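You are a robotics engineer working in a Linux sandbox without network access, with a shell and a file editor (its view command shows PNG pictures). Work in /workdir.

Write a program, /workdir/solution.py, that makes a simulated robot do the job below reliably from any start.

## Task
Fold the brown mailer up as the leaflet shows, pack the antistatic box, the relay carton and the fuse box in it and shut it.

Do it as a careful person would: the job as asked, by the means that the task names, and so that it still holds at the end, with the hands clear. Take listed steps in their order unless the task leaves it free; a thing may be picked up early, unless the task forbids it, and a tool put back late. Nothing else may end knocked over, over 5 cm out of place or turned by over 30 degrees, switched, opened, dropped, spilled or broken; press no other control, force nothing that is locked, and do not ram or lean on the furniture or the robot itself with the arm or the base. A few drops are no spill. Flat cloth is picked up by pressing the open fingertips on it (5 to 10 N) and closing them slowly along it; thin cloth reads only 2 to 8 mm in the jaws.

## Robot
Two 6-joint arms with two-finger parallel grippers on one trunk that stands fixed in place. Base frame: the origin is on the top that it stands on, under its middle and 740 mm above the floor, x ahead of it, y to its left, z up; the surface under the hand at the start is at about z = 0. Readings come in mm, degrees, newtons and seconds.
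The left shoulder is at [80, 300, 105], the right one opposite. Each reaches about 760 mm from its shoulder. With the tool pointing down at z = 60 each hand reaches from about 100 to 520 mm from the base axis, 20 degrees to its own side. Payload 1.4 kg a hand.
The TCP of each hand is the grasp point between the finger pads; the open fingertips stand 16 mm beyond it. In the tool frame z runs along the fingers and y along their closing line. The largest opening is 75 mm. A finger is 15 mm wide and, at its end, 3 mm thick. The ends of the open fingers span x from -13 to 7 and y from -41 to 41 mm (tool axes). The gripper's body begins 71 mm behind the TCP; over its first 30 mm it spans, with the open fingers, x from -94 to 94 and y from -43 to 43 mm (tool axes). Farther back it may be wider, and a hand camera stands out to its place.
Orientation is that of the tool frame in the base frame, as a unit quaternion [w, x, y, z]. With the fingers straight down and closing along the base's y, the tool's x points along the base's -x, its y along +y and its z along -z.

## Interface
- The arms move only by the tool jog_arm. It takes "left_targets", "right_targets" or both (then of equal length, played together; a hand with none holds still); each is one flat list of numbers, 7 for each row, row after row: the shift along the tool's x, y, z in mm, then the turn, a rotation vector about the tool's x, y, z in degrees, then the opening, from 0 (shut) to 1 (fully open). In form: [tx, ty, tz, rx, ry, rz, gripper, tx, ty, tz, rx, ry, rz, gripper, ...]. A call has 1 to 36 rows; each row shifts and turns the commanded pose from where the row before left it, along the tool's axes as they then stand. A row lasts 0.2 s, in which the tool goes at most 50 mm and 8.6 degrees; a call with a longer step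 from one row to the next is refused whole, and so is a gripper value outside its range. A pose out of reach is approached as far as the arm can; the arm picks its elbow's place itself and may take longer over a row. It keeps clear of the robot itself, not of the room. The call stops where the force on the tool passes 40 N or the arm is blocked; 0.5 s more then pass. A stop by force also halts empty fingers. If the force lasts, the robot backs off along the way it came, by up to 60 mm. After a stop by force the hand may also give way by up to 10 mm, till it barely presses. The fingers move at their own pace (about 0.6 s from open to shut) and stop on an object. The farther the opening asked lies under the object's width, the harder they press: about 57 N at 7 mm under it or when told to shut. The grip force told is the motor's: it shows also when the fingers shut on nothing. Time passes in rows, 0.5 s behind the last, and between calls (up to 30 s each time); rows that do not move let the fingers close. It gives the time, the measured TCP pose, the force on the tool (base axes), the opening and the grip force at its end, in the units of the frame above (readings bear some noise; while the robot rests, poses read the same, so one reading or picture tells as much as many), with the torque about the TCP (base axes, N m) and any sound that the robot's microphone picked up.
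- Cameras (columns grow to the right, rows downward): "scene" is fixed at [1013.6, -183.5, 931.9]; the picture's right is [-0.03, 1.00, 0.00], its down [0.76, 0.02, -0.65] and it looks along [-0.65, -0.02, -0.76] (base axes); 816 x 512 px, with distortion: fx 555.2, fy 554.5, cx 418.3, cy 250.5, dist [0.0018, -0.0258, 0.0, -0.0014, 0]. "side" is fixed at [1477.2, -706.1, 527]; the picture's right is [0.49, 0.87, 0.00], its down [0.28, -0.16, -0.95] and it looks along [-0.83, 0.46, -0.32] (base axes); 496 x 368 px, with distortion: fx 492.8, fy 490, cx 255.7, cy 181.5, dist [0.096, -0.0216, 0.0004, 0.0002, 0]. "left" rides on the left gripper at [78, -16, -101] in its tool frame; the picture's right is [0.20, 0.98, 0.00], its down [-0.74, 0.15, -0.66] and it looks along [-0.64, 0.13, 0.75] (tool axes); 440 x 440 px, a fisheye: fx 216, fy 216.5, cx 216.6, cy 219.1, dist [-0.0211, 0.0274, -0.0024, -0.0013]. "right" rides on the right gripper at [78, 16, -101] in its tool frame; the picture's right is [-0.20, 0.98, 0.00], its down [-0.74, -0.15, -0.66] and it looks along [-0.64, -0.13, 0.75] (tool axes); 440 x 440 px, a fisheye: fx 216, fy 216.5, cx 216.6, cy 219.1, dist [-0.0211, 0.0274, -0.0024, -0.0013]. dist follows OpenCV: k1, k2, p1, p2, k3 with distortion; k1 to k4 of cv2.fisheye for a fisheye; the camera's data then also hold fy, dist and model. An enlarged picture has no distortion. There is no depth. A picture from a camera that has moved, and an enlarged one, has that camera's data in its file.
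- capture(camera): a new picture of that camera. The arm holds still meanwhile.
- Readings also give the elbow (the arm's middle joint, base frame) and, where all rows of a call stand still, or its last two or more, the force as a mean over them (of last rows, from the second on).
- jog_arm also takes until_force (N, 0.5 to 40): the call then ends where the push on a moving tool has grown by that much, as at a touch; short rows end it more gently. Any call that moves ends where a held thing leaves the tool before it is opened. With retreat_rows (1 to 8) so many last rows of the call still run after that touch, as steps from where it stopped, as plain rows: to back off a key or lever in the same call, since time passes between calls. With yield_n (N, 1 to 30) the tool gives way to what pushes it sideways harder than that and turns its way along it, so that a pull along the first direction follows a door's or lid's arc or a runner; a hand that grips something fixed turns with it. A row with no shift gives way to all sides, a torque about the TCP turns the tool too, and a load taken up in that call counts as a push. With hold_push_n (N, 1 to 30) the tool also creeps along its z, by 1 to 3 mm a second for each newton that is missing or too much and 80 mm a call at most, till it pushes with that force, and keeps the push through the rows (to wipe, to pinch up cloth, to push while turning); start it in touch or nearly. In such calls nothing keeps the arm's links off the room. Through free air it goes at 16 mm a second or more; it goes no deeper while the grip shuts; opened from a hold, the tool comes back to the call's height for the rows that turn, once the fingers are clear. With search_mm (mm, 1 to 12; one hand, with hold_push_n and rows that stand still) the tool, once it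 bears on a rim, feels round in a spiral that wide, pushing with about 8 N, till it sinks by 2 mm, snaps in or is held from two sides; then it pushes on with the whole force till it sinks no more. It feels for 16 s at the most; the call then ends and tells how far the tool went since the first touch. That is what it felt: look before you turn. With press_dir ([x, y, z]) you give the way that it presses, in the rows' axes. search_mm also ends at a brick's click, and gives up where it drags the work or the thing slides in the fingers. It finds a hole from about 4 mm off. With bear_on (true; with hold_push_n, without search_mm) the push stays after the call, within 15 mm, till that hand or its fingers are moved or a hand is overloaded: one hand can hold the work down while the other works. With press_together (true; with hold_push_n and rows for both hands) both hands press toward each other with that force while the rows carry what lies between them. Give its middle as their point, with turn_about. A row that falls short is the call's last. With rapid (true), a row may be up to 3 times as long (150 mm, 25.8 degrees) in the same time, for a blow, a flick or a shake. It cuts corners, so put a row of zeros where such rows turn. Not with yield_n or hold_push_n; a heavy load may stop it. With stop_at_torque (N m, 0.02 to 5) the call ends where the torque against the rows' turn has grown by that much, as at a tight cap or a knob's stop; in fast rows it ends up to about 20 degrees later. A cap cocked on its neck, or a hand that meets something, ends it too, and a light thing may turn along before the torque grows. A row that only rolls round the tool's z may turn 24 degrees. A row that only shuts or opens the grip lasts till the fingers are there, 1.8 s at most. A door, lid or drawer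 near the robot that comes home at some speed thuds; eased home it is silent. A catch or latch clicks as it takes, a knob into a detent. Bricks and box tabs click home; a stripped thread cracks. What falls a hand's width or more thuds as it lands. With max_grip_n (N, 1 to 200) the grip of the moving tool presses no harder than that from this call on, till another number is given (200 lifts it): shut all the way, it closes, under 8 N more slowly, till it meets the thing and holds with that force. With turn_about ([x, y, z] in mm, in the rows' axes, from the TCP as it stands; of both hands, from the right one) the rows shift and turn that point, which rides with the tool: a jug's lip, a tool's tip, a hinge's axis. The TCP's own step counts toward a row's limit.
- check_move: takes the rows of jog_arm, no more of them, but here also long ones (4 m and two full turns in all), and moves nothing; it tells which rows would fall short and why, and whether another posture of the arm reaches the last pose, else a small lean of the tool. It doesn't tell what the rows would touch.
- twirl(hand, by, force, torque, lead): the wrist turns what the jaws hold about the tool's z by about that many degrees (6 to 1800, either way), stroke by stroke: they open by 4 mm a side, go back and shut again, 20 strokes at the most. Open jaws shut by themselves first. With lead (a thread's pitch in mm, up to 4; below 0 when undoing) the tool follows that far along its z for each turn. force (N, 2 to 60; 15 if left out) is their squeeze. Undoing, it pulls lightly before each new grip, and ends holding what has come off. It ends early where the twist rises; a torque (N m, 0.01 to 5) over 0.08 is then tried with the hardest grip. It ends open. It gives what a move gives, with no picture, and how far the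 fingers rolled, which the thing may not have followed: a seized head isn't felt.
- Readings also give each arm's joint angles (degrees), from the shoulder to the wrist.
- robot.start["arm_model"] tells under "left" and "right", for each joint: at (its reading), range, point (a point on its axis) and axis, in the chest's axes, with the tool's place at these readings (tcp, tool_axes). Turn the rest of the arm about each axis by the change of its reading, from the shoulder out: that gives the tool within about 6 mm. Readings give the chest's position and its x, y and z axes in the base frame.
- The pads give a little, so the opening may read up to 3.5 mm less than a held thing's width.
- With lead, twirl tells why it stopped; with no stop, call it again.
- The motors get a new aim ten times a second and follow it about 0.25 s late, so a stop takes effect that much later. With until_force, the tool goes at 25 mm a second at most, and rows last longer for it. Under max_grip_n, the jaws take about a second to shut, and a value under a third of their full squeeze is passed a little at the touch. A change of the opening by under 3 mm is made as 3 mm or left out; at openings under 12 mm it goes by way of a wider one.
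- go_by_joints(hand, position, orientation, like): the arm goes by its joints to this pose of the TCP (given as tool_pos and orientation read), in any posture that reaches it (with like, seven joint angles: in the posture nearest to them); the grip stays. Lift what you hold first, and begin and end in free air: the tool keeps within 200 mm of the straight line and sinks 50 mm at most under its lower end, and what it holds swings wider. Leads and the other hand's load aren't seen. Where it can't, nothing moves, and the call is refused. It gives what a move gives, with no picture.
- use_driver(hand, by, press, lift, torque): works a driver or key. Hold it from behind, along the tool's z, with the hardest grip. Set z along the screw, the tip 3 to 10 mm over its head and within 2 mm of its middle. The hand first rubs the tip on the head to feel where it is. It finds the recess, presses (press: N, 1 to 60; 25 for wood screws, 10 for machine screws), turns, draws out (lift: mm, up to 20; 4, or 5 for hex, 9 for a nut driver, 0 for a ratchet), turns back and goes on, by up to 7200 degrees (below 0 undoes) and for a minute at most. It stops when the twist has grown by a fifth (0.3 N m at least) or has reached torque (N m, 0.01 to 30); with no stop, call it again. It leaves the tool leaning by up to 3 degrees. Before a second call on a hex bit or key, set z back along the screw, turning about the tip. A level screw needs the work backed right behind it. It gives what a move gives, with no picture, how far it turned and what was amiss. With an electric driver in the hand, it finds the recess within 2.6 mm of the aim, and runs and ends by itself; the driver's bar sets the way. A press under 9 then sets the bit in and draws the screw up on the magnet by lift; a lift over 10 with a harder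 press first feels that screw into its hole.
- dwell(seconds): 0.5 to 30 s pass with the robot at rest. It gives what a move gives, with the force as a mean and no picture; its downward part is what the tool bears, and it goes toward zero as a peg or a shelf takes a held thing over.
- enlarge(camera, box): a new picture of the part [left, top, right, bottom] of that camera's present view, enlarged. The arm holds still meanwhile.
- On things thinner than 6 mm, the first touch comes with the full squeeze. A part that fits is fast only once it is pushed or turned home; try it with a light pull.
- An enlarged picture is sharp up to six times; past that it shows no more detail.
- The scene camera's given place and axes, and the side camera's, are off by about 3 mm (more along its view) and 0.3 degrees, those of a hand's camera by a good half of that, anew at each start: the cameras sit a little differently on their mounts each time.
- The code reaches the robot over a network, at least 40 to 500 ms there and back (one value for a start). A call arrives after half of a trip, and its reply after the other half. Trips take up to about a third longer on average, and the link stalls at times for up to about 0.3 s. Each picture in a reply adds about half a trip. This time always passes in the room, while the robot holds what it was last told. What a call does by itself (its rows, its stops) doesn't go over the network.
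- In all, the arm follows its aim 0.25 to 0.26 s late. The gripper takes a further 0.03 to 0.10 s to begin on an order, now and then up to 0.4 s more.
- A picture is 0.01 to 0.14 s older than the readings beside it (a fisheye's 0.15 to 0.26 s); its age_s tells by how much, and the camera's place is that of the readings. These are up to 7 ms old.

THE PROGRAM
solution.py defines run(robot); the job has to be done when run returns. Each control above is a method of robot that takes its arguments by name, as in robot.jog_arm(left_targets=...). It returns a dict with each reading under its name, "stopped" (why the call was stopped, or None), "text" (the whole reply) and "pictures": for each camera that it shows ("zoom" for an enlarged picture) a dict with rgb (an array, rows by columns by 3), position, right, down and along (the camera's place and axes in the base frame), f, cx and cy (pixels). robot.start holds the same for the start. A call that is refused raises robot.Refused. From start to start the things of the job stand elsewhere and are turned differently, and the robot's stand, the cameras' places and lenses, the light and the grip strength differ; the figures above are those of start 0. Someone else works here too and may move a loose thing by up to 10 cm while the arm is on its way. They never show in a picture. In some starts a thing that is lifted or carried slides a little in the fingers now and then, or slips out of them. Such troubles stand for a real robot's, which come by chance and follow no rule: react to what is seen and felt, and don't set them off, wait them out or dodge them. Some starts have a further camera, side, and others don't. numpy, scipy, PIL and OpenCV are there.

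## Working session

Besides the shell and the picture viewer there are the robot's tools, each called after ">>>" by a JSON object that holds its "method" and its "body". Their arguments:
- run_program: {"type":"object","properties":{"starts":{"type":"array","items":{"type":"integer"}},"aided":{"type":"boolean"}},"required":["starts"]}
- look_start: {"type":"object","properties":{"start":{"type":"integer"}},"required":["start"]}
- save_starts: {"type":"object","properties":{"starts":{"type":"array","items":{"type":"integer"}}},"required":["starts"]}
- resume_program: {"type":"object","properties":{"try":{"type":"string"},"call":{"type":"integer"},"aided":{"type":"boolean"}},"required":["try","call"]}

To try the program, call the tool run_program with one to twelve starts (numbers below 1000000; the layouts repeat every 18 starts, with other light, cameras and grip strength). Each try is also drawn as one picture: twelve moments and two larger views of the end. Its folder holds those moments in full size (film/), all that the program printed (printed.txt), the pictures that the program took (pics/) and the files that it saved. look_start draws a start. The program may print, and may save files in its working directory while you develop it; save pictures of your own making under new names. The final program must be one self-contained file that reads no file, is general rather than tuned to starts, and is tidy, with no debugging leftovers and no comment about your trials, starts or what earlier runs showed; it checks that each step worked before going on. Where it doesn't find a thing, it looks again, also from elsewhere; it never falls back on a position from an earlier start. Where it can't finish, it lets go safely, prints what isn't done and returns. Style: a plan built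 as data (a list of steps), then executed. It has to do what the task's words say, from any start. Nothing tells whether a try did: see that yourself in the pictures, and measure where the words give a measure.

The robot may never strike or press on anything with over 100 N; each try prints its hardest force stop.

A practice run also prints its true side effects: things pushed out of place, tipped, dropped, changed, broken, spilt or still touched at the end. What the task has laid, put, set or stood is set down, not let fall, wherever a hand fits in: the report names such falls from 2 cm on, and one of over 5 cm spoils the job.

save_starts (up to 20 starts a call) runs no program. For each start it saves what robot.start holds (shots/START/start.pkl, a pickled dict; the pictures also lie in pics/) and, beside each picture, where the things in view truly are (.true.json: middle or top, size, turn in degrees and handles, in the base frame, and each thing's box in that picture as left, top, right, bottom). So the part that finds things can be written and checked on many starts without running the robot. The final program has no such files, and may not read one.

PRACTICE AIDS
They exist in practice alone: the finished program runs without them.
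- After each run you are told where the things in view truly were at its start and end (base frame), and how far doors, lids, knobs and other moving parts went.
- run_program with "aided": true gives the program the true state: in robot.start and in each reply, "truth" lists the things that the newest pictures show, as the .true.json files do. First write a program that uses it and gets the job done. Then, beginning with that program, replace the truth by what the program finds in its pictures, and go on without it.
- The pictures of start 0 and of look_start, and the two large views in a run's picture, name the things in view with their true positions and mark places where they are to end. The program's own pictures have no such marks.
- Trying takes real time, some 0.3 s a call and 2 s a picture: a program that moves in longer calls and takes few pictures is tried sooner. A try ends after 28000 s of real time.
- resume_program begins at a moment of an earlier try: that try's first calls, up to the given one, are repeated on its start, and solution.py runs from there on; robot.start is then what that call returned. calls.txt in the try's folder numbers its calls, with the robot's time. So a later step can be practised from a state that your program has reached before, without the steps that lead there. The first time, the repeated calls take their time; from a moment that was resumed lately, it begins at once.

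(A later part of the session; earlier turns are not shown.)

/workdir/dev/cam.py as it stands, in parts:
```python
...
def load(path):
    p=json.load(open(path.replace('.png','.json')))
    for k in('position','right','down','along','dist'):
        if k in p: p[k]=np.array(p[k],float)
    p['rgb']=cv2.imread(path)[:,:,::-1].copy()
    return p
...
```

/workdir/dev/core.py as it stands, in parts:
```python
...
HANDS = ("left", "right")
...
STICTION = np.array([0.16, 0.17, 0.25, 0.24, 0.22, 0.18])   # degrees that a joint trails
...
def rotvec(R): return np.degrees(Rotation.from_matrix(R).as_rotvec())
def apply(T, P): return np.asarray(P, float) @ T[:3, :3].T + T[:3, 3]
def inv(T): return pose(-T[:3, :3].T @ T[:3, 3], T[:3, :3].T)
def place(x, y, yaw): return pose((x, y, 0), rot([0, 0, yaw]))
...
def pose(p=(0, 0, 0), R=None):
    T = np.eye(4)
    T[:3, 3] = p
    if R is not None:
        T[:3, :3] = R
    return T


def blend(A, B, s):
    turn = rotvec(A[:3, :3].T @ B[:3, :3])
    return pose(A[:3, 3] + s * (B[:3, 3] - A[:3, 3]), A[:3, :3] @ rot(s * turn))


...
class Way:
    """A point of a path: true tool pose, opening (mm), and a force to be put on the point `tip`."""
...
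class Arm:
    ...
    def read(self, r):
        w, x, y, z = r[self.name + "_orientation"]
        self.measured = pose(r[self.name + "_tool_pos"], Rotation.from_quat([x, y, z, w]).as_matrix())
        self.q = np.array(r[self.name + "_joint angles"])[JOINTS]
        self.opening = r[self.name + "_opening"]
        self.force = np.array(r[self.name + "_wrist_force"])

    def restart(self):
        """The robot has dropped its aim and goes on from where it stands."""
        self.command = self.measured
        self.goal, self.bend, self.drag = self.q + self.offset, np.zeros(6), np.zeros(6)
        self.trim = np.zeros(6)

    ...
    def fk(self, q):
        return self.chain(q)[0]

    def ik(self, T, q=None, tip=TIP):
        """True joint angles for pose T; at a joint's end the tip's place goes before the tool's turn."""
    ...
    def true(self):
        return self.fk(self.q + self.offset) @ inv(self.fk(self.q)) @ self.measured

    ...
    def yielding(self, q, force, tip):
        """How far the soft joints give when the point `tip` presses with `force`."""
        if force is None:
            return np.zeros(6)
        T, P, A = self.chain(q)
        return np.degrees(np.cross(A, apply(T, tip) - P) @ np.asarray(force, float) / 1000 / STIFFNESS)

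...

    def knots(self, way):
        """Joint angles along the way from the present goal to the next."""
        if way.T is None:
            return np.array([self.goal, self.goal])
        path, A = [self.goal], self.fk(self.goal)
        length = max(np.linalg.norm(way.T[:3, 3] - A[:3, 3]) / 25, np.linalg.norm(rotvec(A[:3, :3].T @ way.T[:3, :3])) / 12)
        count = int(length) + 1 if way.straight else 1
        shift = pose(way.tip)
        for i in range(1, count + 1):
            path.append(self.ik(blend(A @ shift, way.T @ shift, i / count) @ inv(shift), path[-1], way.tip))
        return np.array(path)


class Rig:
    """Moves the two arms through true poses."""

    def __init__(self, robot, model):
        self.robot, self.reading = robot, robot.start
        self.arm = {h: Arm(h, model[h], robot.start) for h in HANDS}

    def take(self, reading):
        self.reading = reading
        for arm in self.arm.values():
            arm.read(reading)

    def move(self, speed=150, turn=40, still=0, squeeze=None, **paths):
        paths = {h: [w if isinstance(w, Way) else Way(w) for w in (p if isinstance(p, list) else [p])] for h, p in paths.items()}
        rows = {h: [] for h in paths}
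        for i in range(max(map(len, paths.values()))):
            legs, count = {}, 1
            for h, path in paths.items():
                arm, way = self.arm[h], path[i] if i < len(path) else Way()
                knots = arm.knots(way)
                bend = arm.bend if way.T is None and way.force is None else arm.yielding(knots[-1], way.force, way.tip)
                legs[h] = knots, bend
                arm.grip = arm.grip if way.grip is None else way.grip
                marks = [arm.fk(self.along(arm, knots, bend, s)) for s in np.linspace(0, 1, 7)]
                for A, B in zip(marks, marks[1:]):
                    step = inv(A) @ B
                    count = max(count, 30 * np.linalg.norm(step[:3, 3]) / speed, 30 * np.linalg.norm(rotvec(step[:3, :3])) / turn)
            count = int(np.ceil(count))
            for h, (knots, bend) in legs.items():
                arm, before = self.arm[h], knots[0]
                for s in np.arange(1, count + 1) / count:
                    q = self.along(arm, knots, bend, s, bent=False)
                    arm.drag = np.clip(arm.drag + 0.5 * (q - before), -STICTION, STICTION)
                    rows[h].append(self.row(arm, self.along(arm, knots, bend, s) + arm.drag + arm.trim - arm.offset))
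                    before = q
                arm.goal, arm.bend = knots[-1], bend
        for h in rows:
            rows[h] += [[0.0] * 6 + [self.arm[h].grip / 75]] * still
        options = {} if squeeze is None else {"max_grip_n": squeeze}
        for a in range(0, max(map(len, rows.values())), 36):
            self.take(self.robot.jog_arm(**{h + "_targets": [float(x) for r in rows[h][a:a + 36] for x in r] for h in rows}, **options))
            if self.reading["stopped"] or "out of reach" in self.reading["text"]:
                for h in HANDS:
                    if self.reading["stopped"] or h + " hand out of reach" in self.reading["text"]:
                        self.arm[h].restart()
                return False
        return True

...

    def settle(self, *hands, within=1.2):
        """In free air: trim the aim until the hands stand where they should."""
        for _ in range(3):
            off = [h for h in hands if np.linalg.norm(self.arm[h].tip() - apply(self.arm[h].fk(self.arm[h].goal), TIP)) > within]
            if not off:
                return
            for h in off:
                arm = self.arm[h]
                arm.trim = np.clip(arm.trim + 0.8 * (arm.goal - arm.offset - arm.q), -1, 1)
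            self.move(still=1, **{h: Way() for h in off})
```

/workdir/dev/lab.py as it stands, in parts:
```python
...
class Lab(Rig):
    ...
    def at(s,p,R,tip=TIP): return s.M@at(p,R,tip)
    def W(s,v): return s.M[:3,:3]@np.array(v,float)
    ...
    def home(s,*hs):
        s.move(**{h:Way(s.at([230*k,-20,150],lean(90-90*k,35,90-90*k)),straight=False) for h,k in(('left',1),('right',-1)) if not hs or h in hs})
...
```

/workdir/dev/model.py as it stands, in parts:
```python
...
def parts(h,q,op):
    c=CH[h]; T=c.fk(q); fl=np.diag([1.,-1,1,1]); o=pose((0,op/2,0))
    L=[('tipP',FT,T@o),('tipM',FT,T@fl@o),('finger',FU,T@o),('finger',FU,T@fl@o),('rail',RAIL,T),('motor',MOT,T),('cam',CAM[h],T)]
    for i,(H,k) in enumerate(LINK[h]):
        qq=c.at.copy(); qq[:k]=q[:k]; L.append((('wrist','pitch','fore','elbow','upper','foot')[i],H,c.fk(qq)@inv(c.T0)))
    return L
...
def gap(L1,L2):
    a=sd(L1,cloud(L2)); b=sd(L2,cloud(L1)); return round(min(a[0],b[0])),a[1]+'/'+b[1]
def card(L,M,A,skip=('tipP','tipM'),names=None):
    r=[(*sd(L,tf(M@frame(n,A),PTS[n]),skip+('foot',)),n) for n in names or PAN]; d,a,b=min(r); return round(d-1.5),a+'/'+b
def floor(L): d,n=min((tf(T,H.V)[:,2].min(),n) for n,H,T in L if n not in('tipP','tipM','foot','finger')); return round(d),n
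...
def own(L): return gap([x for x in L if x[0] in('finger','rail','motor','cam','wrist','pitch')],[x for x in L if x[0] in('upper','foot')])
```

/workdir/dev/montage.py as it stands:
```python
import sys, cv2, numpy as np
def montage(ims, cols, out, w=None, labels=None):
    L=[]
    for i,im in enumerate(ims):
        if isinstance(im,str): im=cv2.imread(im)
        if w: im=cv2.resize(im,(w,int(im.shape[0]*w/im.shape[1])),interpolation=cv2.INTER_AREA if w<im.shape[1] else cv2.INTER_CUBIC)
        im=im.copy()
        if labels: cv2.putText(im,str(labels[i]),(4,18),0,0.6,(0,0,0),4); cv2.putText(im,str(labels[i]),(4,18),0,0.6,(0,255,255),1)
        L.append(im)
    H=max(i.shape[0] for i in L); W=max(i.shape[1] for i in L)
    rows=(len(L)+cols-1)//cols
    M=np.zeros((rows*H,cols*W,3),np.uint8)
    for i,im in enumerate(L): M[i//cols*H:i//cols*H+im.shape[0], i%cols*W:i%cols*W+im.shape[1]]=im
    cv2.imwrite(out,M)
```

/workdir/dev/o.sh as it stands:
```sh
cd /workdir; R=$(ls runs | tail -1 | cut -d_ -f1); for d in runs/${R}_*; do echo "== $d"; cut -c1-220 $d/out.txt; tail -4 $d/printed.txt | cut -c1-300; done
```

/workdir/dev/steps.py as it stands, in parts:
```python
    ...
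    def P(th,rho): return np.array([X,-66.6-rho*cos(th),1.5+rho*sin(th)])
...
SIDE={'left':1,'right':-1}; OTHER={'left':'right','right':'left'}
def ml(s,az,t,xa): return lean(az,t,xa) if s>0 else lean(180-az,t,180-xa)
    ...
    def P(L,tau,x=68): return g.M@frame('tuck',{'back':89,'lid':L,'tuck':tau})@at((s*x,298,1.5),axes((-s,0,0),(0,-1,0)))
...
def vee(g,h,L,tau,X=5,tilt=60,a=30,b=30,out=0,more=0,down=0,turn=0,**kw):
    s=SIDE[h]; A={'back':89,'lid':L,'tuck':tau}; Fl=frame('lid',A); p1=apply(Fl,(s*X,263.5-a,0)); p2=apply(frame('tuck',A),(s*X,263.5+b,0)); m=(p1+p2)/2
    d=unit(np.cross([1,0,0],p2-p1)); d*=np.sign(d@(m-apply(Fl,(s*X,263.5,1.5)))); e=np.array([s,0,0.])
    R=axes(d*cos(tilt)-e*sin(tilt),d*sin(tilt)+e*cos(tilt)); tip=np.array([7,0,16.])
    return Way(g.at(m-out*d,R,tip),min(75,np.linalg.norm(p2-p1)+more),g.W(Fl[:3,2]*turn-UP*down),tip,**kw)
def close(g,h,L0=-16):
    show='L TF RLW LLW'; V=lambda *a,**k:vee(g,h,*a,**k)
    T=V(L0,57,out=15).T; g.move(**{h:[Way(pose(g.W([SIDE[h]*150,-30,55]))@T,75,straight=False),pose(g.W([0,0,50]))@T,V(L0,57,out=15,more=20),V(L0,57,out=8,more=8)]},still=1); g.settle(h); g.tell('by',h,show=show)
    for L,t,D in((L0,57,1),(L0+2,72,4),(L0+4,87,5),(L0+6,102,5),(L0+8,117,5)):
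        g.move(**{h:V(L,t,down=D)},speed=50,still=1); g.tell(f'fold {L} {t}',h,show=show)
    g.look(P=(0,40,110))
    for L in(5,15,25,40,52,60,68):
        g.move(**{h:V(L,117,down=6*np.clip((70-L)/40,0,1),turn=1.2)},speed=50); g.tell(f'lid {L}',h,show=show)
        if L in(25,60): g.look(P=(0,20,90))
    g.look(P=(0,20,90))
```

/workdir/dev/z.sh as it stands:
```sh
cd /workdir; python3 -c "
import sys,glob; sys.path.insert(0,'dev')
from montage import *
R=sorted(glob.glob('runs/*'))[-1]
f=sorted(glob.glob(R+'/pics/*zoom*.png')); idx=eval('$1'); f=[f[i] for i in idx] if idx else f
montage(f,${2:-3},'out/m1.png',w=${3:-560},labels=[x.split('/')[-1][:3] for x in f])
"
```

```bash
cd /workdir && python3 - <<'EOF'
s=open('dev/core.py').read()
a=s.index("    def move(self, speed=150"); b=s.index("    def settle(self")
new='''    def move(self, speed=150, turn=40, still=0, squeeze=None, **paths):
        """Lead each named hand along its path (poses or Ways), both in step. False if the robot stopped."""
        paths = {h: [w if isinstance(w, Way) else Way(w) for w in (p if isinstance(p, list) else [p])] for h, p in paths.items()}
        rows = {h: [] for h in paths}
        for i in range(max(map(len, paths.values()))):
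            legs = {h: self.arm[h].leg(path[i] if i < len(path) else Way()) for h, path in paths.items()}
            marks = np.linspace(0, 1, 25)
            time = np.full(24, 1e-3)
            for h, leg in legs.items():
                poses = [self.arm[h].fk(sum(leg(s))) for s in marks]
                steps = [inv(A) @ B for A, B in zip(poses, poses[1:])]
                time = np.max([time, [np.linalg.norm(D[:3, 3]) / speed for D in steps],
                               [np.linalg.norm(rotvec(D[:3, :3])) / turn for D in steps],
                               np.abs(np.diff([leg(s)[0] for s in marks], axis=0)).max(1) / 70], axis=0)
            time = np.r_[0, np.cumsum(time)]
            for s in np.interp(np.linspace(0, time[-1], int(np.ceil(time[-1] / 0.19)) + 1)[1:], time, marks):
                for h, leg in legs.items():
                    rows[h].append(self.arm[h].row(*leg(s)))
        for h in rows:
            rows[h] += [[0.0] * 6 + [self.arm[h].grip / 75]] * still
        options = {} if squeeze is None else {"max_grip_n": squeeze}
        for a in range(0, max(map(len, rows.values())), 36):
            self.take(self.robot.jog_arm(**{h + "_targets": [float(x) for r in rows[h][a:a + 36] for x in r] for h in rows}, **options))
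            if self.reading["stopped"] or "out of reach" in self.reading["text"]:
                for h in HANDS:
                    if self.reading["stopped"] or h + " hand out of reach" in self.reading["text"]:
                        self.arm[h].restart()
                return False
        return True

'''
s=s[:a]+new+s[b:]
a=s.index("    def knots(self, way):"); b=s.index("class Rig:")
new='''    def leg(self, way):
        """The stretch from the present goal to `way`: a function of 0..1 that gives joint angles and their give."""
        knots, start, end = [self.goal], self.bend, self.bend
        if way.T is not None:
            shift, A = pose(way.tip), self.fk(self.goal)
            length = max(np.linalg.norm(way.T[:3, 3] - A[:3, 3]) / 25, np.linalg.norm(rotvec(A[:3, :3].T @ way.T[:3, :3])) / 12)
            count = int(length) + 1 if way.straight else 1
            for i in range(1, count + 1):
                knots.append(self.ik(blend(A @ shift, way.T @ shift, i / count) @ inv(shift), knots[-1], way.tip))
        if way.T is not None or way.force is not None:
            end = self.yielding(knots[-1], way.force, way.tip)
        self.grip = self.grip if way.grip is None else way.grip
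        places = np.linspace(0, 1, len(knots))
        return lambda s: (np.array([np.interp(s, places, joint) for joint in np.transpose(knots)]), start + s * (end - start))

    def row(self, q, bend):
        """The jog row that takes the aim on to the true joint angles q, allowing for give and friction."""
        self.drag = np.clip(self.drag + 0.5 * (q - self.goal), -STICTION, STICTION)
        self.goal, self.bend = q, bend
        aim = q + bend + self.drag + self.trim - self.offset
        aim = self.fk(np.clip(aim, self.limits[:, 0] + 0.5, self.limits[:, 1] - 0.5))
        step, self.command = inv(self.command) @ aim, aim
        return [*step[:3, 3], *rotvec(step[:3, :3]), self.grip / 75]


'''
s=s[:a]+new+s[b:]
s=s.replace("speed=150, turn=40","speed=150, turn=36")
open('dev/core.py','w').write(s)
EOF
cat > dev/dry.py <<'EOF'
"""offline dry run: perfect arms, scripted box shape (g.shape), clearance report per move"""
from lab import *
import model
class Fake:
    Refused=Exception
    def __init__(s): s.start=pickle.load(open('/workdir/shots/0/start.pkl','rb'))
    def jog_arm(s,**kw):
        r=dict(s.g.reading,stopped=None,text=''); n=0
        for h in HANDS:
            if h+'_targets' in kw:
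                R=np.reshape(kw[h+'_targets'],(-1,7)); n=len(R)
                if np.linalg.norm(R[:,:3],axis=1).max()>50 or np.linalg.norm(R[:,3:6],axis=1).max()>8.6: print('  ROW TOO LONG')
            a=s.g.arm[h]; q=a.goal-a.offset; T=a.fk(q); x,y,z,w=Rotation.from_matrix(T[:3,:3]).as_quat()
            r.update({h+'_tool_pos':list(T[:3,3]),h+'_orientation':[w,x,y,z],h+'_joint angles':list(np.insert(q,2,0)),h+'_opening':max(a.grip,2),h+'_finger_force':14})
        r['t']+=0.2*n+0.6; return r
class Dry(Lab):
    def __init__(s,M,shape=None,quiet=12):
        f=Fake(); f.g=s; Rig.__init__(s,f,f.start['arm_model']); s.M=M; s.shape=dict(shape or {}); s.quiet=quiet; s.trace={h:[] for h in HANDS}; s.n=0; s.on=True
        for h in HANDS:
            def row(q,bend,a=s.arm[h],h=h): s.trace[h].append((q,a.grip)); return Arm.row(a,q,bend)
            s.arm[h].row=row
    def move(s,**kw):
        for h in HANDS: s.trace[h].clear()
        Rig.move(s,**kw); s.n+=1
        if not s.on: return True
        n=max(map(len,s.trace.values())); P={h:[model.parts(h,q,o) for q,o in s.trace[h]] or [model.parts(h,s.arm[h].goal,s.arm[h].grip)]*n for h in HANDS}
        for h in HANDS:
            if h not in kw: continue
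            free=any(isinstance(w,Way) and not w.straight for w in (kw[h] if isinstance(kw[h],list) else [kw[h]]))
            o=[]; other=P['left' if h=='right' else 'right']
            for name,fn,lim in(('card',lambda i:model.card(P[h][i],s.M,s.shape,skip=() if free else('tipP','tipM')),s.quiet if free else 0),('floor',lambda i:model.floor(P[h][i]),10),('own',lambda i:model.own(P[h][i]),25),('other',lambda i:model.gap(P[h][i],other[i]+model.MAST),25)):
                v,i=min((fn(i),i) for i in range(n))
                if v[0]<lim: o.append(f'{name}{v}@{i+1}/{n}')
            Q=np.array([q for q,_ in s.trace[h]]); p=kw[h]; w=p[-1] if isinstance(p,list) else p; w=w if isinstance(w,Way) else Way(w)
            if w.T is not None:
                F=s.arm[h].fk(s.arm[h].goal); e=np.linalg.norm(rotvec((inv(w.T)@F)[:3,:3])); d=np.linalg.norm(apply(F,w.tip)-apply(w.T,w.tip))
                if e>3 or d>1: o.append(f'off {e:.0f}deg {d:.0f}mm q={Q[-1].round()}')
            if o: print(f'  [{s.n}]',h,'FREE' if free else '',' '.join(o))
        return True
    def tell(s,tag,*a,**k): s.last=tag; s.on and s.verbose and print(tag)
    verbose=False
    def look(s,*a,**k): return {}
    def refresh(s): pass
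EOF
cd dev && cat > t1.py <<'EOF'
from dry import *; from steps import *; from s1 import TRAY
g=Dry(place(359,-35,90),dict(TRAY,tuck=57,**{'wing+':72,'wing-':72})); g.home(); h='left'; L0=-16; V=lambda *a,**k:vee(g,h,*a,**k)
print(g.arm[h].goal)
T=V(L0,57,out=15).T
for w in[Way(pose(g.W([SIDE[h]*120,-60,55]))@T,75,straight=False),Way(pose(g.W([0,0,50]))@T,straight=False),V(L0,57,out=15,more=20,straight=False),V(L0,57,out=8,more=8)]:
    g.move(left=w); print(g.arm[h].goal,g.reading['t'])
EOF
python3 t1.py
```

```text
[  6.7   9.9  86.1  79.3  55.3 -81.8]
  [2] left FREE off 24deg 3mm q=[  16.  -32.  128.   32.   29. -108.]
[  15.6  -32.   128.3   31.5   29.2 -108.1] 6.6000000000000005
  [3] left FREE card(-8, 'finger/tuck')@3/6
[ 73.4 -30.4 146.7 -20.5 102.8 -78.7] 8.4
  [4] left FREE card(7, 'tipM/lid')@1/2
[ 73.4 -24.8 156.2 -35.5 102.8 -78.7] 9.4
[ 71.6 -24.  156.1 -36.3 101.  -78.9] 10.200000000000001
```

```bash
cd /workdir/dev && cat > t1.py <<'EOF'
from dry import *; from steps import *; from s1 import TRAY
for via in ([130,0,50],[120,0,75],[100,10,30]):
  g=Dry(place(359,-35,90),dict(TRAY,tuck=57,**{'wing+':72,'wing-':72})); g.home(); h='left'; L0=-16; V=lambda *a,**k:vee(g,h,*a,**k)
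  print(via)
  T=V(L0,57,out=15).T
  for w in[Way(pose(g.W(via))@T,75,straight=False),Way(pose(g.W([0,0,45]))@T),V(L0,57,out=15,more=20),V(L0,57,out=8,more=8)]:
    g.move(left=[w,Way(straight=False)]); print(g.arm[h].goal,g.reading['t'])
EOF
python3 t1.py
```

```text
[130, 0, 50]
[  10.9  -32.   123.4   65.    19.1 -116. ] 6.4
  [3] left FREE card(7, 'tipM/tuck')@11/12
[ 73.4 -30.  147.8 -21.8 102.8 -78.7] 9.4
  [4] left FREE card(8, 'tipM/lid')@1/3
[ 73.4 -24.8 156.2 -35.5 102.8 -78.7] 10.600000000000001
  [5] left FREE card(6, 'tipP/tuck')@1/2
[ 71.6 -24.  156.1 -36.3 101.  -78.9] 11.600000000000001
[120, 0, 75]
[  16.5  -32.   116.7   61.9   25.  -116. ] 6.6000000000000005
  [3] left FREE card(7, 'tipM/tuck')@10/11
[ 73.4 -30.  147.8 -21.8 102.8 -78.7] 9.4
  [4] left FREE card(8, 'tipM/lid')@1/3
[ 73.4 -24.8 156.2 -35.5 102.8 -78.7] 10.600000000000001
  [5] left FREE card(6, 'tipP/tuck')@1/2
[ 71.6 -24.  156.1 -36.3 101.  -78.9] 11.600000000000001
[100, 10, 30]
  [2] left FREE card(9, 'tipP/tuck')@10/12
[  21.8  -32.   127.3   50.9   25.1 -116. ] 6.6000000000000005
  [3] left FREE card(6, 'tipM/tuck')@5/10
[ 73.4 -30.  147.8 -21.8 102.8 -78.7] 9.200000000000001
  [4] left FREE card(8, 'tipM/lid')@1/3
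[ 73.4 -24.8 156.2 -35.5 102.8 -78.7] 10.400000000000002
  [5] left FREE card(6, 'tipP/tuck')@1/2
[ 71.6 -24.  156.1 -36.3 101.  -78.9] 11.400000000000002
```

```bash
cd /workdir && sed -i 's/pose(g.W(\[SIDE\[h\]\*150,-30,55\]))@T,75/pose(g.W([SIDE[h]*125,0,65]))@T,75/' dev/steps.py && grep -c "125,0,65" dev/steps.py
```

```text
1
```

>>> {"method": "resume_program", "body": {"try": "046_start0", "call": 315, "aided": true}}

```text
start 0: the program ran to its end; ended at 504 s after 23 calls; force stops 0; side effects: spares mailer lid is still touched; picture: runs/049_start0/film.png
truly, at the start (base frame, mm): brown mailer middle [294.0, -70.0, 2.0], turned 100.0 degrees; antistatic box middle [561.0, -452.0, 9.0], turned -44.0 degrees; brown mailer inside top [290.0, -71.0, 3.0], turned 100.0 degrees; relay carton middle [516.0, -112.0, 9.0], turned 39.0 degrees; fuse box middle [452.0, -293.0, 9.0], turned -65.0 degrees; brown mailer left inner wall middle [331.0, -283.0, 2.0], turned to 0.0 degrees (shut 90.0, open 0.0); brown mailer left wall top middle [325.0, -247.0, 2.0], turned to 0.0 degrees (shut 90.0, open 0.0); brown mailer left front ear middle [415.0, -186.0, 2.0], turned to -0.0 degrees (shut 90.0, open 0.0); brown mailer left outer wall middle [318.0, -210.0, 2.0], turned to 0.0 degrees (shut 90.0, open 0.0); brown mailer left back ear middle [219.0, -220.0, 2.0], turned to 0.0 degrees (shut 90.0, open 0.0); brown mailer right inner wall middle [257.0, 144.0, 2.0], turned to 0.0 degrees (shut 90.0, open 0.0); brown mailer right front ear middle [368.0, 80.0, 2.0], turned to -0.0 degrees (shut 90.0, open 0.0); brown mailer right wall top middle [263.0, 107.0, 2.0], turned to 0.0 degrees (shut 90.0, open 0.0); brown mailer front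 wall middle [393.0, -53.0, 2.0], turned to 0.0 degrees (shut 90.0, open 0.0); brown mailer right outer wall middle [269.0, 71.0, 2.0], turned to 0.0 degrees (shut 90.0, open 0.0); brown mailer left lid wing middle [117.0, -225.0, 2.0], turned to 0.0 degrees (shut 90.0, open 0.0)
truly, at the end (base frame, mm): brown mailer middle [530.0, -94.0, 2.0], turned 41.0 degrees; antistatic box middle [561.0, -452.0, 9.0], turned -44.0 degrees; brown mailer inside top [528.0, -91.0, 3.0], turned 41.0 degrees; relay carton middle [608.0, -147.0, 9.0], turned 41.0 degrees; fuse box middle [503.0, -290.0, 9.0], turned -81.0 degrees; brown mailer lid middle [483.0, -38.0, 135.0], turned to -9.1 degrees (shut 90.0, open 0.0); brown mailer back wall middle [488.0, -44.0, 36.0], turned to 91.1 degrees (shut 90.0, open 0.0); brown mailer left lid wing middle [417.0, -125.0, 139.0], turned to 69.1 degrees (shut 90.0, open 0.0); brown mailer tuck flap middle [492.0, -49.0, 219.0], turned to 56.4 degrees (shut 90.0, open 0.0); brown mailer left wall top middle [451.0, -163.0, 71.0], turned to 79.9 degrees (shut 90.0, open 0.0); brown mailer left inner wall middle [453.0, -160.0, 38.0], turned to 99.4 degrees (shut 90.0, open 0.0); brown mailer left outer wall middle [448.0, -165.0, 36.0], turned to 89.7 degrees (shut 90.0, open 0.0); brown mailer right lid wing middle [578.0, 12.0, 139.0], turned to 71.7 degrees (shut 90.0, open 0.0); brown mailer left front ear middle [474.0, -191.0, 35.0], turned to 89.6 degrees (shut 90.0, open 0.0); brown mailer right wall top middle [611.0, -26.0, 71.0], turned to 78.5 degrees (shut 90.0, open 0.0); brown mailer right inner wall middle [608.0, -29.0, 38.0], turned to 100.8 degrees (shut 90.0, open 0.0)
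truly, parts that move: brown mailer left inner wall turns from 90 (shut) to 0 (open) degrees: 0 at the start, 0 to 99.4 on the way, 99.4 at the end; brown mailer left wall top turns from 90 (shut) to 0 (open) degrees: 0 at the start, 0 to 79.9 on the way, 79.9 at the end; brown mailer left front ear turns from 90 (shut) to 0 (open) degrees: -0 at the start, -0 to 89.6 on the way, 89.6 at the end; brown mailer left outer wall turns from 90 (shut) to 0 (open) degrees: 0 at the start, 0 to 89.7 on the way, 89.7 at the end; brown mailer left back ear turns from 90 (shut) to 0 (open) degrees: 0 at the start, 0 to 0 on the way, 0 at the end; brown mailer right inner wall turns from 90 (shut) to 0 (open) degrees: 0 at the start, 0 to 100.8 on the way, 100.8 at the end; brown mailer right front ear turns from 90 (shut) to 0 (open) degrees: -0 at the start, -0 to -0 on the way, -0 at the end; brown mailer right wall top turns from 90 (shut) to 0 (open) degrees: 0 at the start, 0 to 78.6 on the way, 78.5 at the end
```

```bash
cd /workdir && sh dev/o.sh; sh dev/z.sh "[]" 4 420
```

```text
== runs/049_start0
by t=488 | l (3,105,192) e(0,-0,-1) P(-4.1,-3.8,-0.1) o62 | L=-16 TF=57 RLW=72 LLW=70 box(0,0,2) 0
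fold -16 57 t=489 | l (3,99,182) e(1,1,-9) P(-3.5,-2.9,-0.6) o54 | L=-15 TF=57 RLW=72 LLW=70 box(0,0,2) 0
fold -14 72 t=490 | l (2,95,175) e(-0,5,-15) P(-4.8,-4.4,-3.7) o50 | L=-9 TF=57 RLW=72 LLW=69 box(0,-1,2) 0
fold -12 87 t=492 | l (8,92,156) e(6,8,-32) P(-6.1,-5.2,-4.6) o45 | L=-10 TF=57 RLW=72 LLW=69 box(0,-5,2) 0
fold -10 102 t=493 | l (18,90,133) e(15,12,-51) P(-3.0,-2.3,-2.1) o40 | L=-11 TF=57 RLW=72 LLW=69 box(0,-7,2) 0
fold -8 117 t=494 | l (19,88,133) e(16,13,-49) P(-2.5,-1.5,-1.8) o34 | L=-11 TF=57 RLW=72 LLW=69 box(0,-11,2) -1
 LOOK  BW=91 L=-11 LIW=99 LLW=69 LOW=90 LWT=80 RIW=101 RLW=72 ROW=90 RWT=78 TF=57 (370.0, -35.0, 2.0, 89.0, 0)
lid 5 t=496 | l (24,59,131) e(21,9,-50) P(-1.4,-1.0,-1.4) o34 | L=-10 TF=57 RLW=72 LLW=69 box(-2,-36,2) -10
lid 15 t=497 | l (22,39,129) e(20,9,-46) P(-1.5,-1.0,-1.4) o34 | L=-10 TF=57 RLW=72 LLW=69 box(-6,-56,2) -16
lid 25 t=498 | l (19,18,125) e(17,5,-42) P(-0.5,-0.5,-0.7) o34 | L=-9 TF=57 RLW=72 LLW=69 box(-13,-83,2) -21
 LOOK  BW=91 L=-9 LIW=99 LLW=69 LOW=90 LWT=80 RIW=101 RLW=72 ROW=90 RWT=78 TF=57 (442.0, -48.0, 2.0, 69.0, 0)
lid 40 t=500 | l (14,-13,119) e(12,-2,-31) P(-0.5,-0.2,-0.8) o34 | L=-10 TF=57 RLW=72 LLW=69 box(-29,-124,2) -33
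lid 52 t=501 | l (9,-31,115) e(6,-5,-17) P(-1.1,-0.4,-1.6) o34 | L=-7 TF=57 RLW=72 LLW=69 box(-43,-145,2) -41
lid 60 t=502 | l (6,-40,109) e(3,-7,-9) P(-0.5,0.2,-1.8) o34 | L=-5 TF=57 RLW=72 LLW=69 box(-52,-158,2) -45
 LOOK  BW=91 L=-5 LFE=90 LIW=99 LLW=69 LOW=90 LWT=80 RIW=101 RLW=72 RWT=78 TF=57 (517.0, -87.0, 2.0, 45.0, 0)
lid 68 t=503 | l (6,-44,92) e(4,-4,-11) P(-0.5,-0.1,-0.6) o34 | L=-9 TF=56 RLW=72 LLW=69 box(-59,-171,2) -49
 LOOK  BW=91 L=-9 LFE=90 LIW=99 LLW=69 LOW=90 LWT=80 RIW=101 RLW=72 RWT=78 TF=56 (530.0, -94.0, 2.0, 41.0, 0)
```

View /workdir/out/m1.png

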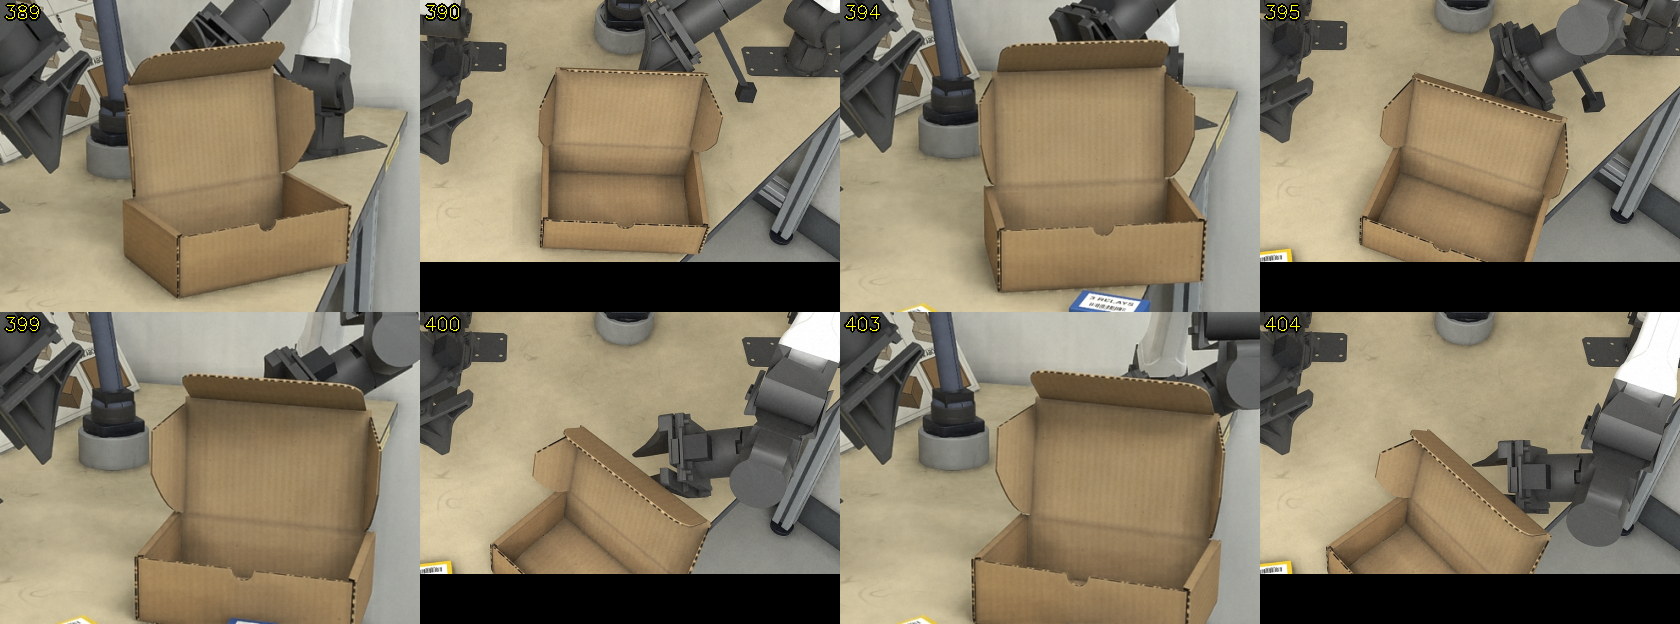

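```bash
cd /workdir && python3 - <<'EOF'
s=open('dev/steps.py').read()
a=s.index("def close(g,h")
s=s[:a]+'''def follow(g,h,way,gain=0.7,limit=9,speed=50):
    a=g.arm[h]; g.move(**{h:way},speed=speed,still=1); a.trim=np.clip(a.trim+gain*(a.goal-a.offset-a.q),-limit,limit)
def close(g,h,L0=-16,t0=57):
    show='L TF RLW LLW'; V=lambda *a,**k:vee(g,h,*a,**k); o=OTHER[h]; s=SIDE[o]
    R=ml(s,0,62,0); tip=np.array([7,0,16.]); P=lambda z,x=101:g.at([s*x,-42,z],R,tip)
    T=V(L0,t0,out=15).T
    g.move(**{h:[Way(pose(g.W([SIDE[h]*125,0,65]))@T,75,straight=False),pose(g.W([0,0,45]))@T,V(L0,t0,out=15,more=20)],o:[Way(P(110,140),30,straight=False),P(95),P(80)]},still=1); g.settle(h,o,within=2)
    g.move(**{o:[P(71),Way(P(71),force=-15*UP,tip=tip)]},speed=50,still=1); g.tell('hold',o,h,show=show)
    for L in(L0,-5,5,14):
        g.move(**{h:V(L,t0,b=33,more=10,out=-2,turn=1.2*(L>L0))},speed=50); g.tell(f'lid {L}',h,show=show)
    g.look(P=(0,40,110))
    for t,D in((t0,0),(70,2),(82,3),(94,3),(106,3),(117,3),(117,3)):
        follow(g,h,V(14,t,b=33,down=D,turn=0.6)); g.tell(f'fold {t}',h,show=show)
    g.look(P=(0,40,110))
    for L in(22,30,38):
        follow(g,h,V(L,117,b=33,down=3,turn=0.6),0.5); g.tell(f'lid {L}',h,show=show)
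    T=g.arm[o].true(); g.move(**{o:[T,pose(g.W([s*50,0,40]))@T]}); g.tell('free',h,show=show)
    for L in(46,54,61,68):
        follow(g,h,V(L,117,b=33,down=3*(68-L)/30,turn=0.6),0.5); g.tell(f'lid {L}',h,show=show)
        if L in(54,68): g.look(P=(0,20,90))
'''
open('dev/steps.py','w').write(s)
EOF
cd dev && cat > t1.py <<'EOF'
from dry import *; from steps import *; from s1 import TRAY
g=Dry(place(359,-35,90),dict(TRAY,tuck=57,**{'wing+':72,'wing-':72})); g.home(); g.verbose=True
def tell(tag,*a,**k):
    w=tag.split(); print(tag,g.arm['left'].goal,g.arm['right'].goal)
    if w[0]=='lid': g.shape['lid']=int(w[1])+5
    if w[0]=='fold': g.shape['tuck']=int(w[1])+12
g.tell=tell; close(g,'left')
EOF
python3 t1.py
```

```text
  [2] left FREE card(7, 'tipM/tuck')@20/22
  [2] right FREE card(7, 'tipP/inner-')@22/22
hold [ 73.4 -24.8 156.2 -35.5 102.8 -78.7] [  4.5  16.1 107.   48.4  28.3 -80.4]
lid -16 [ 68.6 -23.3 154.9 -35.1  98.  -77.8] [  4.5  16.1 107.   48.4  28.3 -80.4]
lid -5 [ 61.1 -23.3 146.7 -21.7  89.  -69.2] [  4.5  16.1 107.   48.4  28.3 -80.4]
lid 5 [ 54.3 -20.2 139.  -12.4  80.3 -62.6] [  4.5  16.1 107.   48.4  28.3 -80.4]
lid 14 [ 48.7 -15.9 132.2  -5.4  72.7 -57.6] [  4.5  16.1 107.   48.4  28.3 -80.4]
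fold 57 [ 48.9 -16.2 132.1  -5.   73.  -57.5] [  4.5  16.1 107.   48.4  28.3 -80.4]
fold 70 [ 46.9 -14.3 128.    0.4  69.1 -53.3] [  4.5  16.1 107.   48.4  28.3 -80.4]
fold 82 [ 45.  -12.2 124.4   5.1  65.4 -49.7] [  4.5  16.1 107.   48.4  28.3 -80.4]
fold 94 [ 43.2 -10.  120.7   9.6  61.7 -46.2] [  4.5  16.1 107.   48.4  28.3 -80.4]
fold 106 [ 41.5  -7.5 117.1  13.9  57.9 -42.9] [  4.5  16.1 107.   48.4  28.3 -80.4]
fold 117 [ 40.   -5.  113.8  17.8  54.3 -39.9] [  4.5  16.1 107.   48.4  28.3 -80.4]
fold 117 [ 40.   -5.  113.8  17.8  54.3 -39.9] [  4.5  16.1 107.   48.4  28.3 -80.4]
lid 22 [ 36.4   1.4 107.2  23.1  48.4 -37.9] [  4.5  16.1 107.   48.4  28.3 -80.4]
lid 30 [ 33.4   8.1 100.4  28.6  43.1 -36.3] [  4.5  16.1 107.   48.4  28.3 -80.4]
lid 38 [ 30.9  15.   93.6  34.3  38.2 -35. ] [  4.5  16.1 107.   48.4  28.3 -80.4]
  [18] right  card(-2, 'finger/wing-')@1/6
free [ 30.9  15.   93.6  34.3  38.2 -35. ] [ -3.9  18.1  94.9  74.1  28.2 -98.2]
lid 46 [ 28.9  22.2  86.6  40.3  33.8 -34. ] [ -3.9  18.1  94.9  74.1  28.2 -98.2]
lid 54 [ 27.2  29.5  79.5  46.7  29.7 -33.5] [ -3.9  18.1  94.9  74.1  28.2 -98.2]
lid 61 [ 26.1  36.1  73.   52.7  26.3 -33.4] [ -3.9  18.1  94.9  74.1  28.2 -98.2]
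lid 68 [ 25.1  42.9  66.2  59.3  23.2 -33.7] [ -3.9  18.1  94.9  74.1  28.2 -98.2]
```

>>> {"method": "resume_program", "body": {"try": "046_start0", "call": 315, "aided": true}}

```text
start 0: the program ran to its end; ended at 514 s after 30 calls; force stops 0; side effects: spares mailer lid is still touched; spares mailer flap is still touched; picture: runs/050_start0/film.png
truly, at the start (base frame, mm): brown mailer middle [294.0, -70.0, 2.0], turned 100.0 degrees; antistatic box middle [561.0, -452.0, 9.0], turned -44.0 degrees; brown mailer inside top [290.0, -71.0, 3.0], turned 100.0 degrees; relay carton middle [516.0, -112.0, 9.0], turned 39.0 degrees; fuse box middle [452.0, -293.0, 9.0], turned -65.0 degrees; brown mailer left inner wall middle [331.0, -283.0, 2.0], turned to 0.0 degrees (shut 90.0, open 0.0); brown mailer left wall top middle [325.0, -247.0, 2.0], turned to 0.0 degrees (shut 90.0, open 0.0); brown mailer left front ear middle [415.0, -186.0, 2.0], turned to -0.0 degrees (shut 90.0, open 0.0); brown mailer left outer wall middle [318.0, -210.0, 2.0], turned to 0.0 degrees (shut 90.0, open 0.0); brown mailer left back ear middle [219.0, -220.0, 2.0], turned to 0.0 degrees (shut 90.0, open 0.0); brown mailer right inner wall middle [257.0, 144.0, 2.0], turned to 0.0 degrees (shut 90.0, open 0.0); brown mailer right front ear middle [368.0, 80.0, 2.0], turned to -0.0 degrees (shut 90.0, open 0.0); brown mailer right wall top middle [263.0, 107.0, 2.0], turned to 0.0 degrees (shut 90.0, open 0.0); brown mailer front wall middle [393.0, -53.0, 2.0], turned to 0.0 degrees (shut 90.0, open 0.0); brown mailer right outer wall middle [269.0, 71.0, 2.0], turned to 0.0 degrees (shut 90.0, open 0.0); brown mailer left lid wing middle [117.0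, -225.0, 2.0], turned to 0.0 degrees (shut 90.0, open 0.0)
truly, at the end (base frame, mm): brown mailer middle [401.0, -39.0, 2.0], turned 88.0 degrees; antistatic box middle [561.0, -452.0, 9.0], turned -44.0 degrees; brown mailer inside top [397.0, -38.0, 3.0], turned 88.0 degrees; relay carton middle [574.0, -108.0, 9.0], turned 40.0 degrees; fuse box middle [503.0, -290.0, 9.0], turned -81.0 degrees; brown mailer tuck flap middle [388.0, -38.0, 157.0], turned to 156.9 degrees (shut 90.0, open 0.0); brown mailer lid middle [362.0, -37.0, 129.0], turned to 22.8 degrees (shut 90.0, open 0.0); brown mailer left lid wing middle [380.0, -144.0, 120.0], turned to 70.0 degrees (shut 90.0, open 0.0); brown mailer left wall top middle [397.0, -144.0, 69.0], turned to 95.6 degrees (shut 90.0, open 0.0); brown mailer right lid wing middle [390.0, 63.0, 120.0], turned to 81.2 degrees (shut 90.0, open 0.0); brown mailer left outer wall middle [396.0, -147.0, 36.0], turned to 89.6 degrees (shut 90.0, open 0.0); brown mailer left inner wall middle [397.0, -140.0, 35.0], turned to 84.7 degrees (shut 90.0, open 0.0); brown mailer left front ear middle [433.0, -145.0, 35.0], turned to 89.6 degrees (shut 90.0, open 0.0); brown mailer right wall top middle [405.0, 67.0, 70.0], turned to 84.7 degrees (shut 90.0, open 0.0); brown mailer back wall middle [335.0, -36.0, 36.0], turned to 91.1 degrees (shut 90.0, open 0.0); brown mailer front wall middle [468.0, -41.0, 35.0], turned to 89.5 degrees (shut 90.0, open 0.0)
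truly, parts that move: brown mailer left inner wall turns from 90 (shut) to 0 (open) degrees: 0 at the start, 0 to 99.4 on the way, 84.7 at the end; brown mailer left wall top turns from 90 (shut) to 0 (open) degrees: 0 at the start, 0 to 95.6 on the way, 95.6 at the end; brown mailer left front ear turns from 90 (shut) to 0 (open) degrees: -0 at the start, -0 to 89.7 on the way, 89.6 at the end; brown mailer left outer wall turns from 90 (shut) to 0 (open) degrees: 0 at the start, 0 to 90.1 on the way, 89.6 at the end; brown mailer left back ear turns from 90 (shut) to 0 (open) degrees: 0 at the start, 0 to 0 on the way, 0 at the end; brown mailer right inner wall turns from 90 (shut) to 0 (open) degrees: 0 at the start, 0 to 100.7 on the way, 100.7 at the end; brown mailer right front ear turns from 90 (shut) to 0 (open) degrees: -0 at the start, -0 to -0 on the way, -0 at the end; brown mailer right wall top turns from 90 (shut) to 0 (open) degrees: 0 at the start, 0 to 84.7 on the way, 84.7 at the end
```

```bash
cd /workdir && sh dev/o.sh; sh dev/z.sh "[]" 4 420
```

```text
== runs/050_start0
hold t=489 | r (-103,-40,68) e(-5,2,-8) P(0.1,-0.1,-13.7) o30 | l (2,111,194) e(-0,-1,-0) P(-0.9,-1.0,0.4) o75 | L=-16 TF=57 RLW=72 LLW=70 box(0,0,2) 0
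lid -16 t=490 | l (2,94,193) e(0,-0,2) P(-2.6,-2.3,-0.2) o67 | L=-16 TF=57 RLW=72 LLW=70 box(0,0,2) 0
lid -5 t=492 | l (3,69,196) e(1,-2,2) P(-2.4,-2.6,-0.4) o67 | L=-9 TF=57 RLW=72 LLW=69 box(0,0,2) 0
lid 5 t=493 | l (2,47,197) e(0,-1,3) P(-3.1,-3.3,-1.2) o67 | L=-1 TF=57 RLW=72 LLW=69 box(0,0,2) 0
lid 14 t=494 | l (1,28,192) e(-1,-2,3) P(-1.3,-2.2,-1.1) o67 | L=8 TF=57 RLW=72 LLW=69 box(0,0,2) 0
 LOOK  BW=91 FW=89 L=8 LFE=90 LIW=99 LLW=69 LOW=90 LWT=80 RLW=72 RWT=79 TF=57 (359.0, -35.0, 2.0, 90.0, 0)
fold 57 t=495 | l (1,30,192) e(-1,-2,2) P(0.2,-0.9,-0.3) o57 | L=9 TF=58 RLW=72 LLW=69 box(1,0,2) 0
fold 70 t=497 | l (3,28,187) e(1,-2,-0) P(-0.9,-0.9,-2.6) o53 | L=10 TF=69 RLW=72 LLW=69 box(1,-1,2) 0
fold 82 t=498 | l (3,27,184) e(1,-2,0) P(-1.0,-0.6,-3.7) o49 | L=11 TF=78 RLW=72 LLW=69 box(1,-1,2) 0
fold 94 t=499 | l (2,25,184) e(-0,-4,3) P(-0.2,1.0,-3.7) o46 | L=12 TF=84 RLW=72 LLW=69 box(1,-1,2) 0
fold 106 t=500 | l (2,25,183) e(-0,-5,6) P(-1.4,0.4,-4.7) o40 | L=12 TF=90 RLW=72 LLW=69 box(1,-1,2) 0
fold 117 t=501 | l (2,28,181) e(-1,-3,6) P(-2.8,0.6,-5.5) o36 | L=13 TF=102 RLW=72 LLW=69 box(1,-1,2) 0
fold 117 t=502 | l (1,28,181) e(-1,-3,6) P(-3.1,0.3,-6.1) o36 | L=13 TF=102 RLW=72 LLW=69 box(1,-1,2) 0
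 LOOK  BW=91 FW=89 L=13 LFE=90 LIW=99 LLW=69 LOW=90 LWT=80 RLW=72 RWT=78 TF=102 (360.0, -34.0, 2.0, 90.0, 0)
lid 22 t=504 | l (0,19,174) e(-2,2,4) P(-1.3,-0.1,-6.8) o36 | L=14 TF=111 RLW=72 LLW=68 box(1,-1,2) 0
lid 30 t=505 | l (0,15,168) e(-2,12,7) P(-2.7,-2.3,-8.7) o36 | L=15 TF=119 RLW=74 LLW=69 box(1,-1,2) 0
lid 38 t=506 | l (-0,10,162) e(-3,19,11) P(-3.2,-4.4,-11.0) o36 | L=18 TF=125 RLW=75 LLW=70 box(1,-1,2) 0
free t=508 | l (-0,10,161) e(-3,19,10) P(-3.1,-4.2,-10.8) o36 | L=18 TF=125 RLW=77 LLW=70 box(1,-1,2) 0
lid 46 t=509 | l (-5,-7,157) e(-7,12,17) P(-1.2,-3.7,-11.7) o36 | L=20 TF=130 RLW=79 LLW=71 box(-4,-16,2) -2
lid 54 t=511 | l (-4,-19,145) e(-6,9,18) P(0.1,-2.7,-12.5) o36 | L=23 TF=139 RLW=81 LLW=71 box(-3,-27,2) -3
 LOOK  BW=91 FW=90 L=23 LFE=90 LIW=85 LLW=71 LOW=90 LWT=95 RLW=81 RWT=85 TF=139 (386.0, -38.0, 2.0, 87.0, 0)
lid 61 t=512 | l (-5,-25,141) e(-7,10,26) P(-0.7,-2.7,-14.5) o37 | L=23 TF=147 RLW=81 LLW=70 box(-4,-39,2) -2
lid 68 t=513 | l (-5,-22,140) e(-7,18,38) P(-2.4,-3.6,-16.3) o37 | L=23 TF=157 RLW=81 LLW=70 box(-4,-42,2) -2
 LOOK  BW=91 FW=90 L=23 LFE=90 LIW=85 LLW=70 LOW=90 LWT=96 RLW=81 RWT=85 TF=157 (401.0, -39.0, 2.0, 88.0, 0)
```

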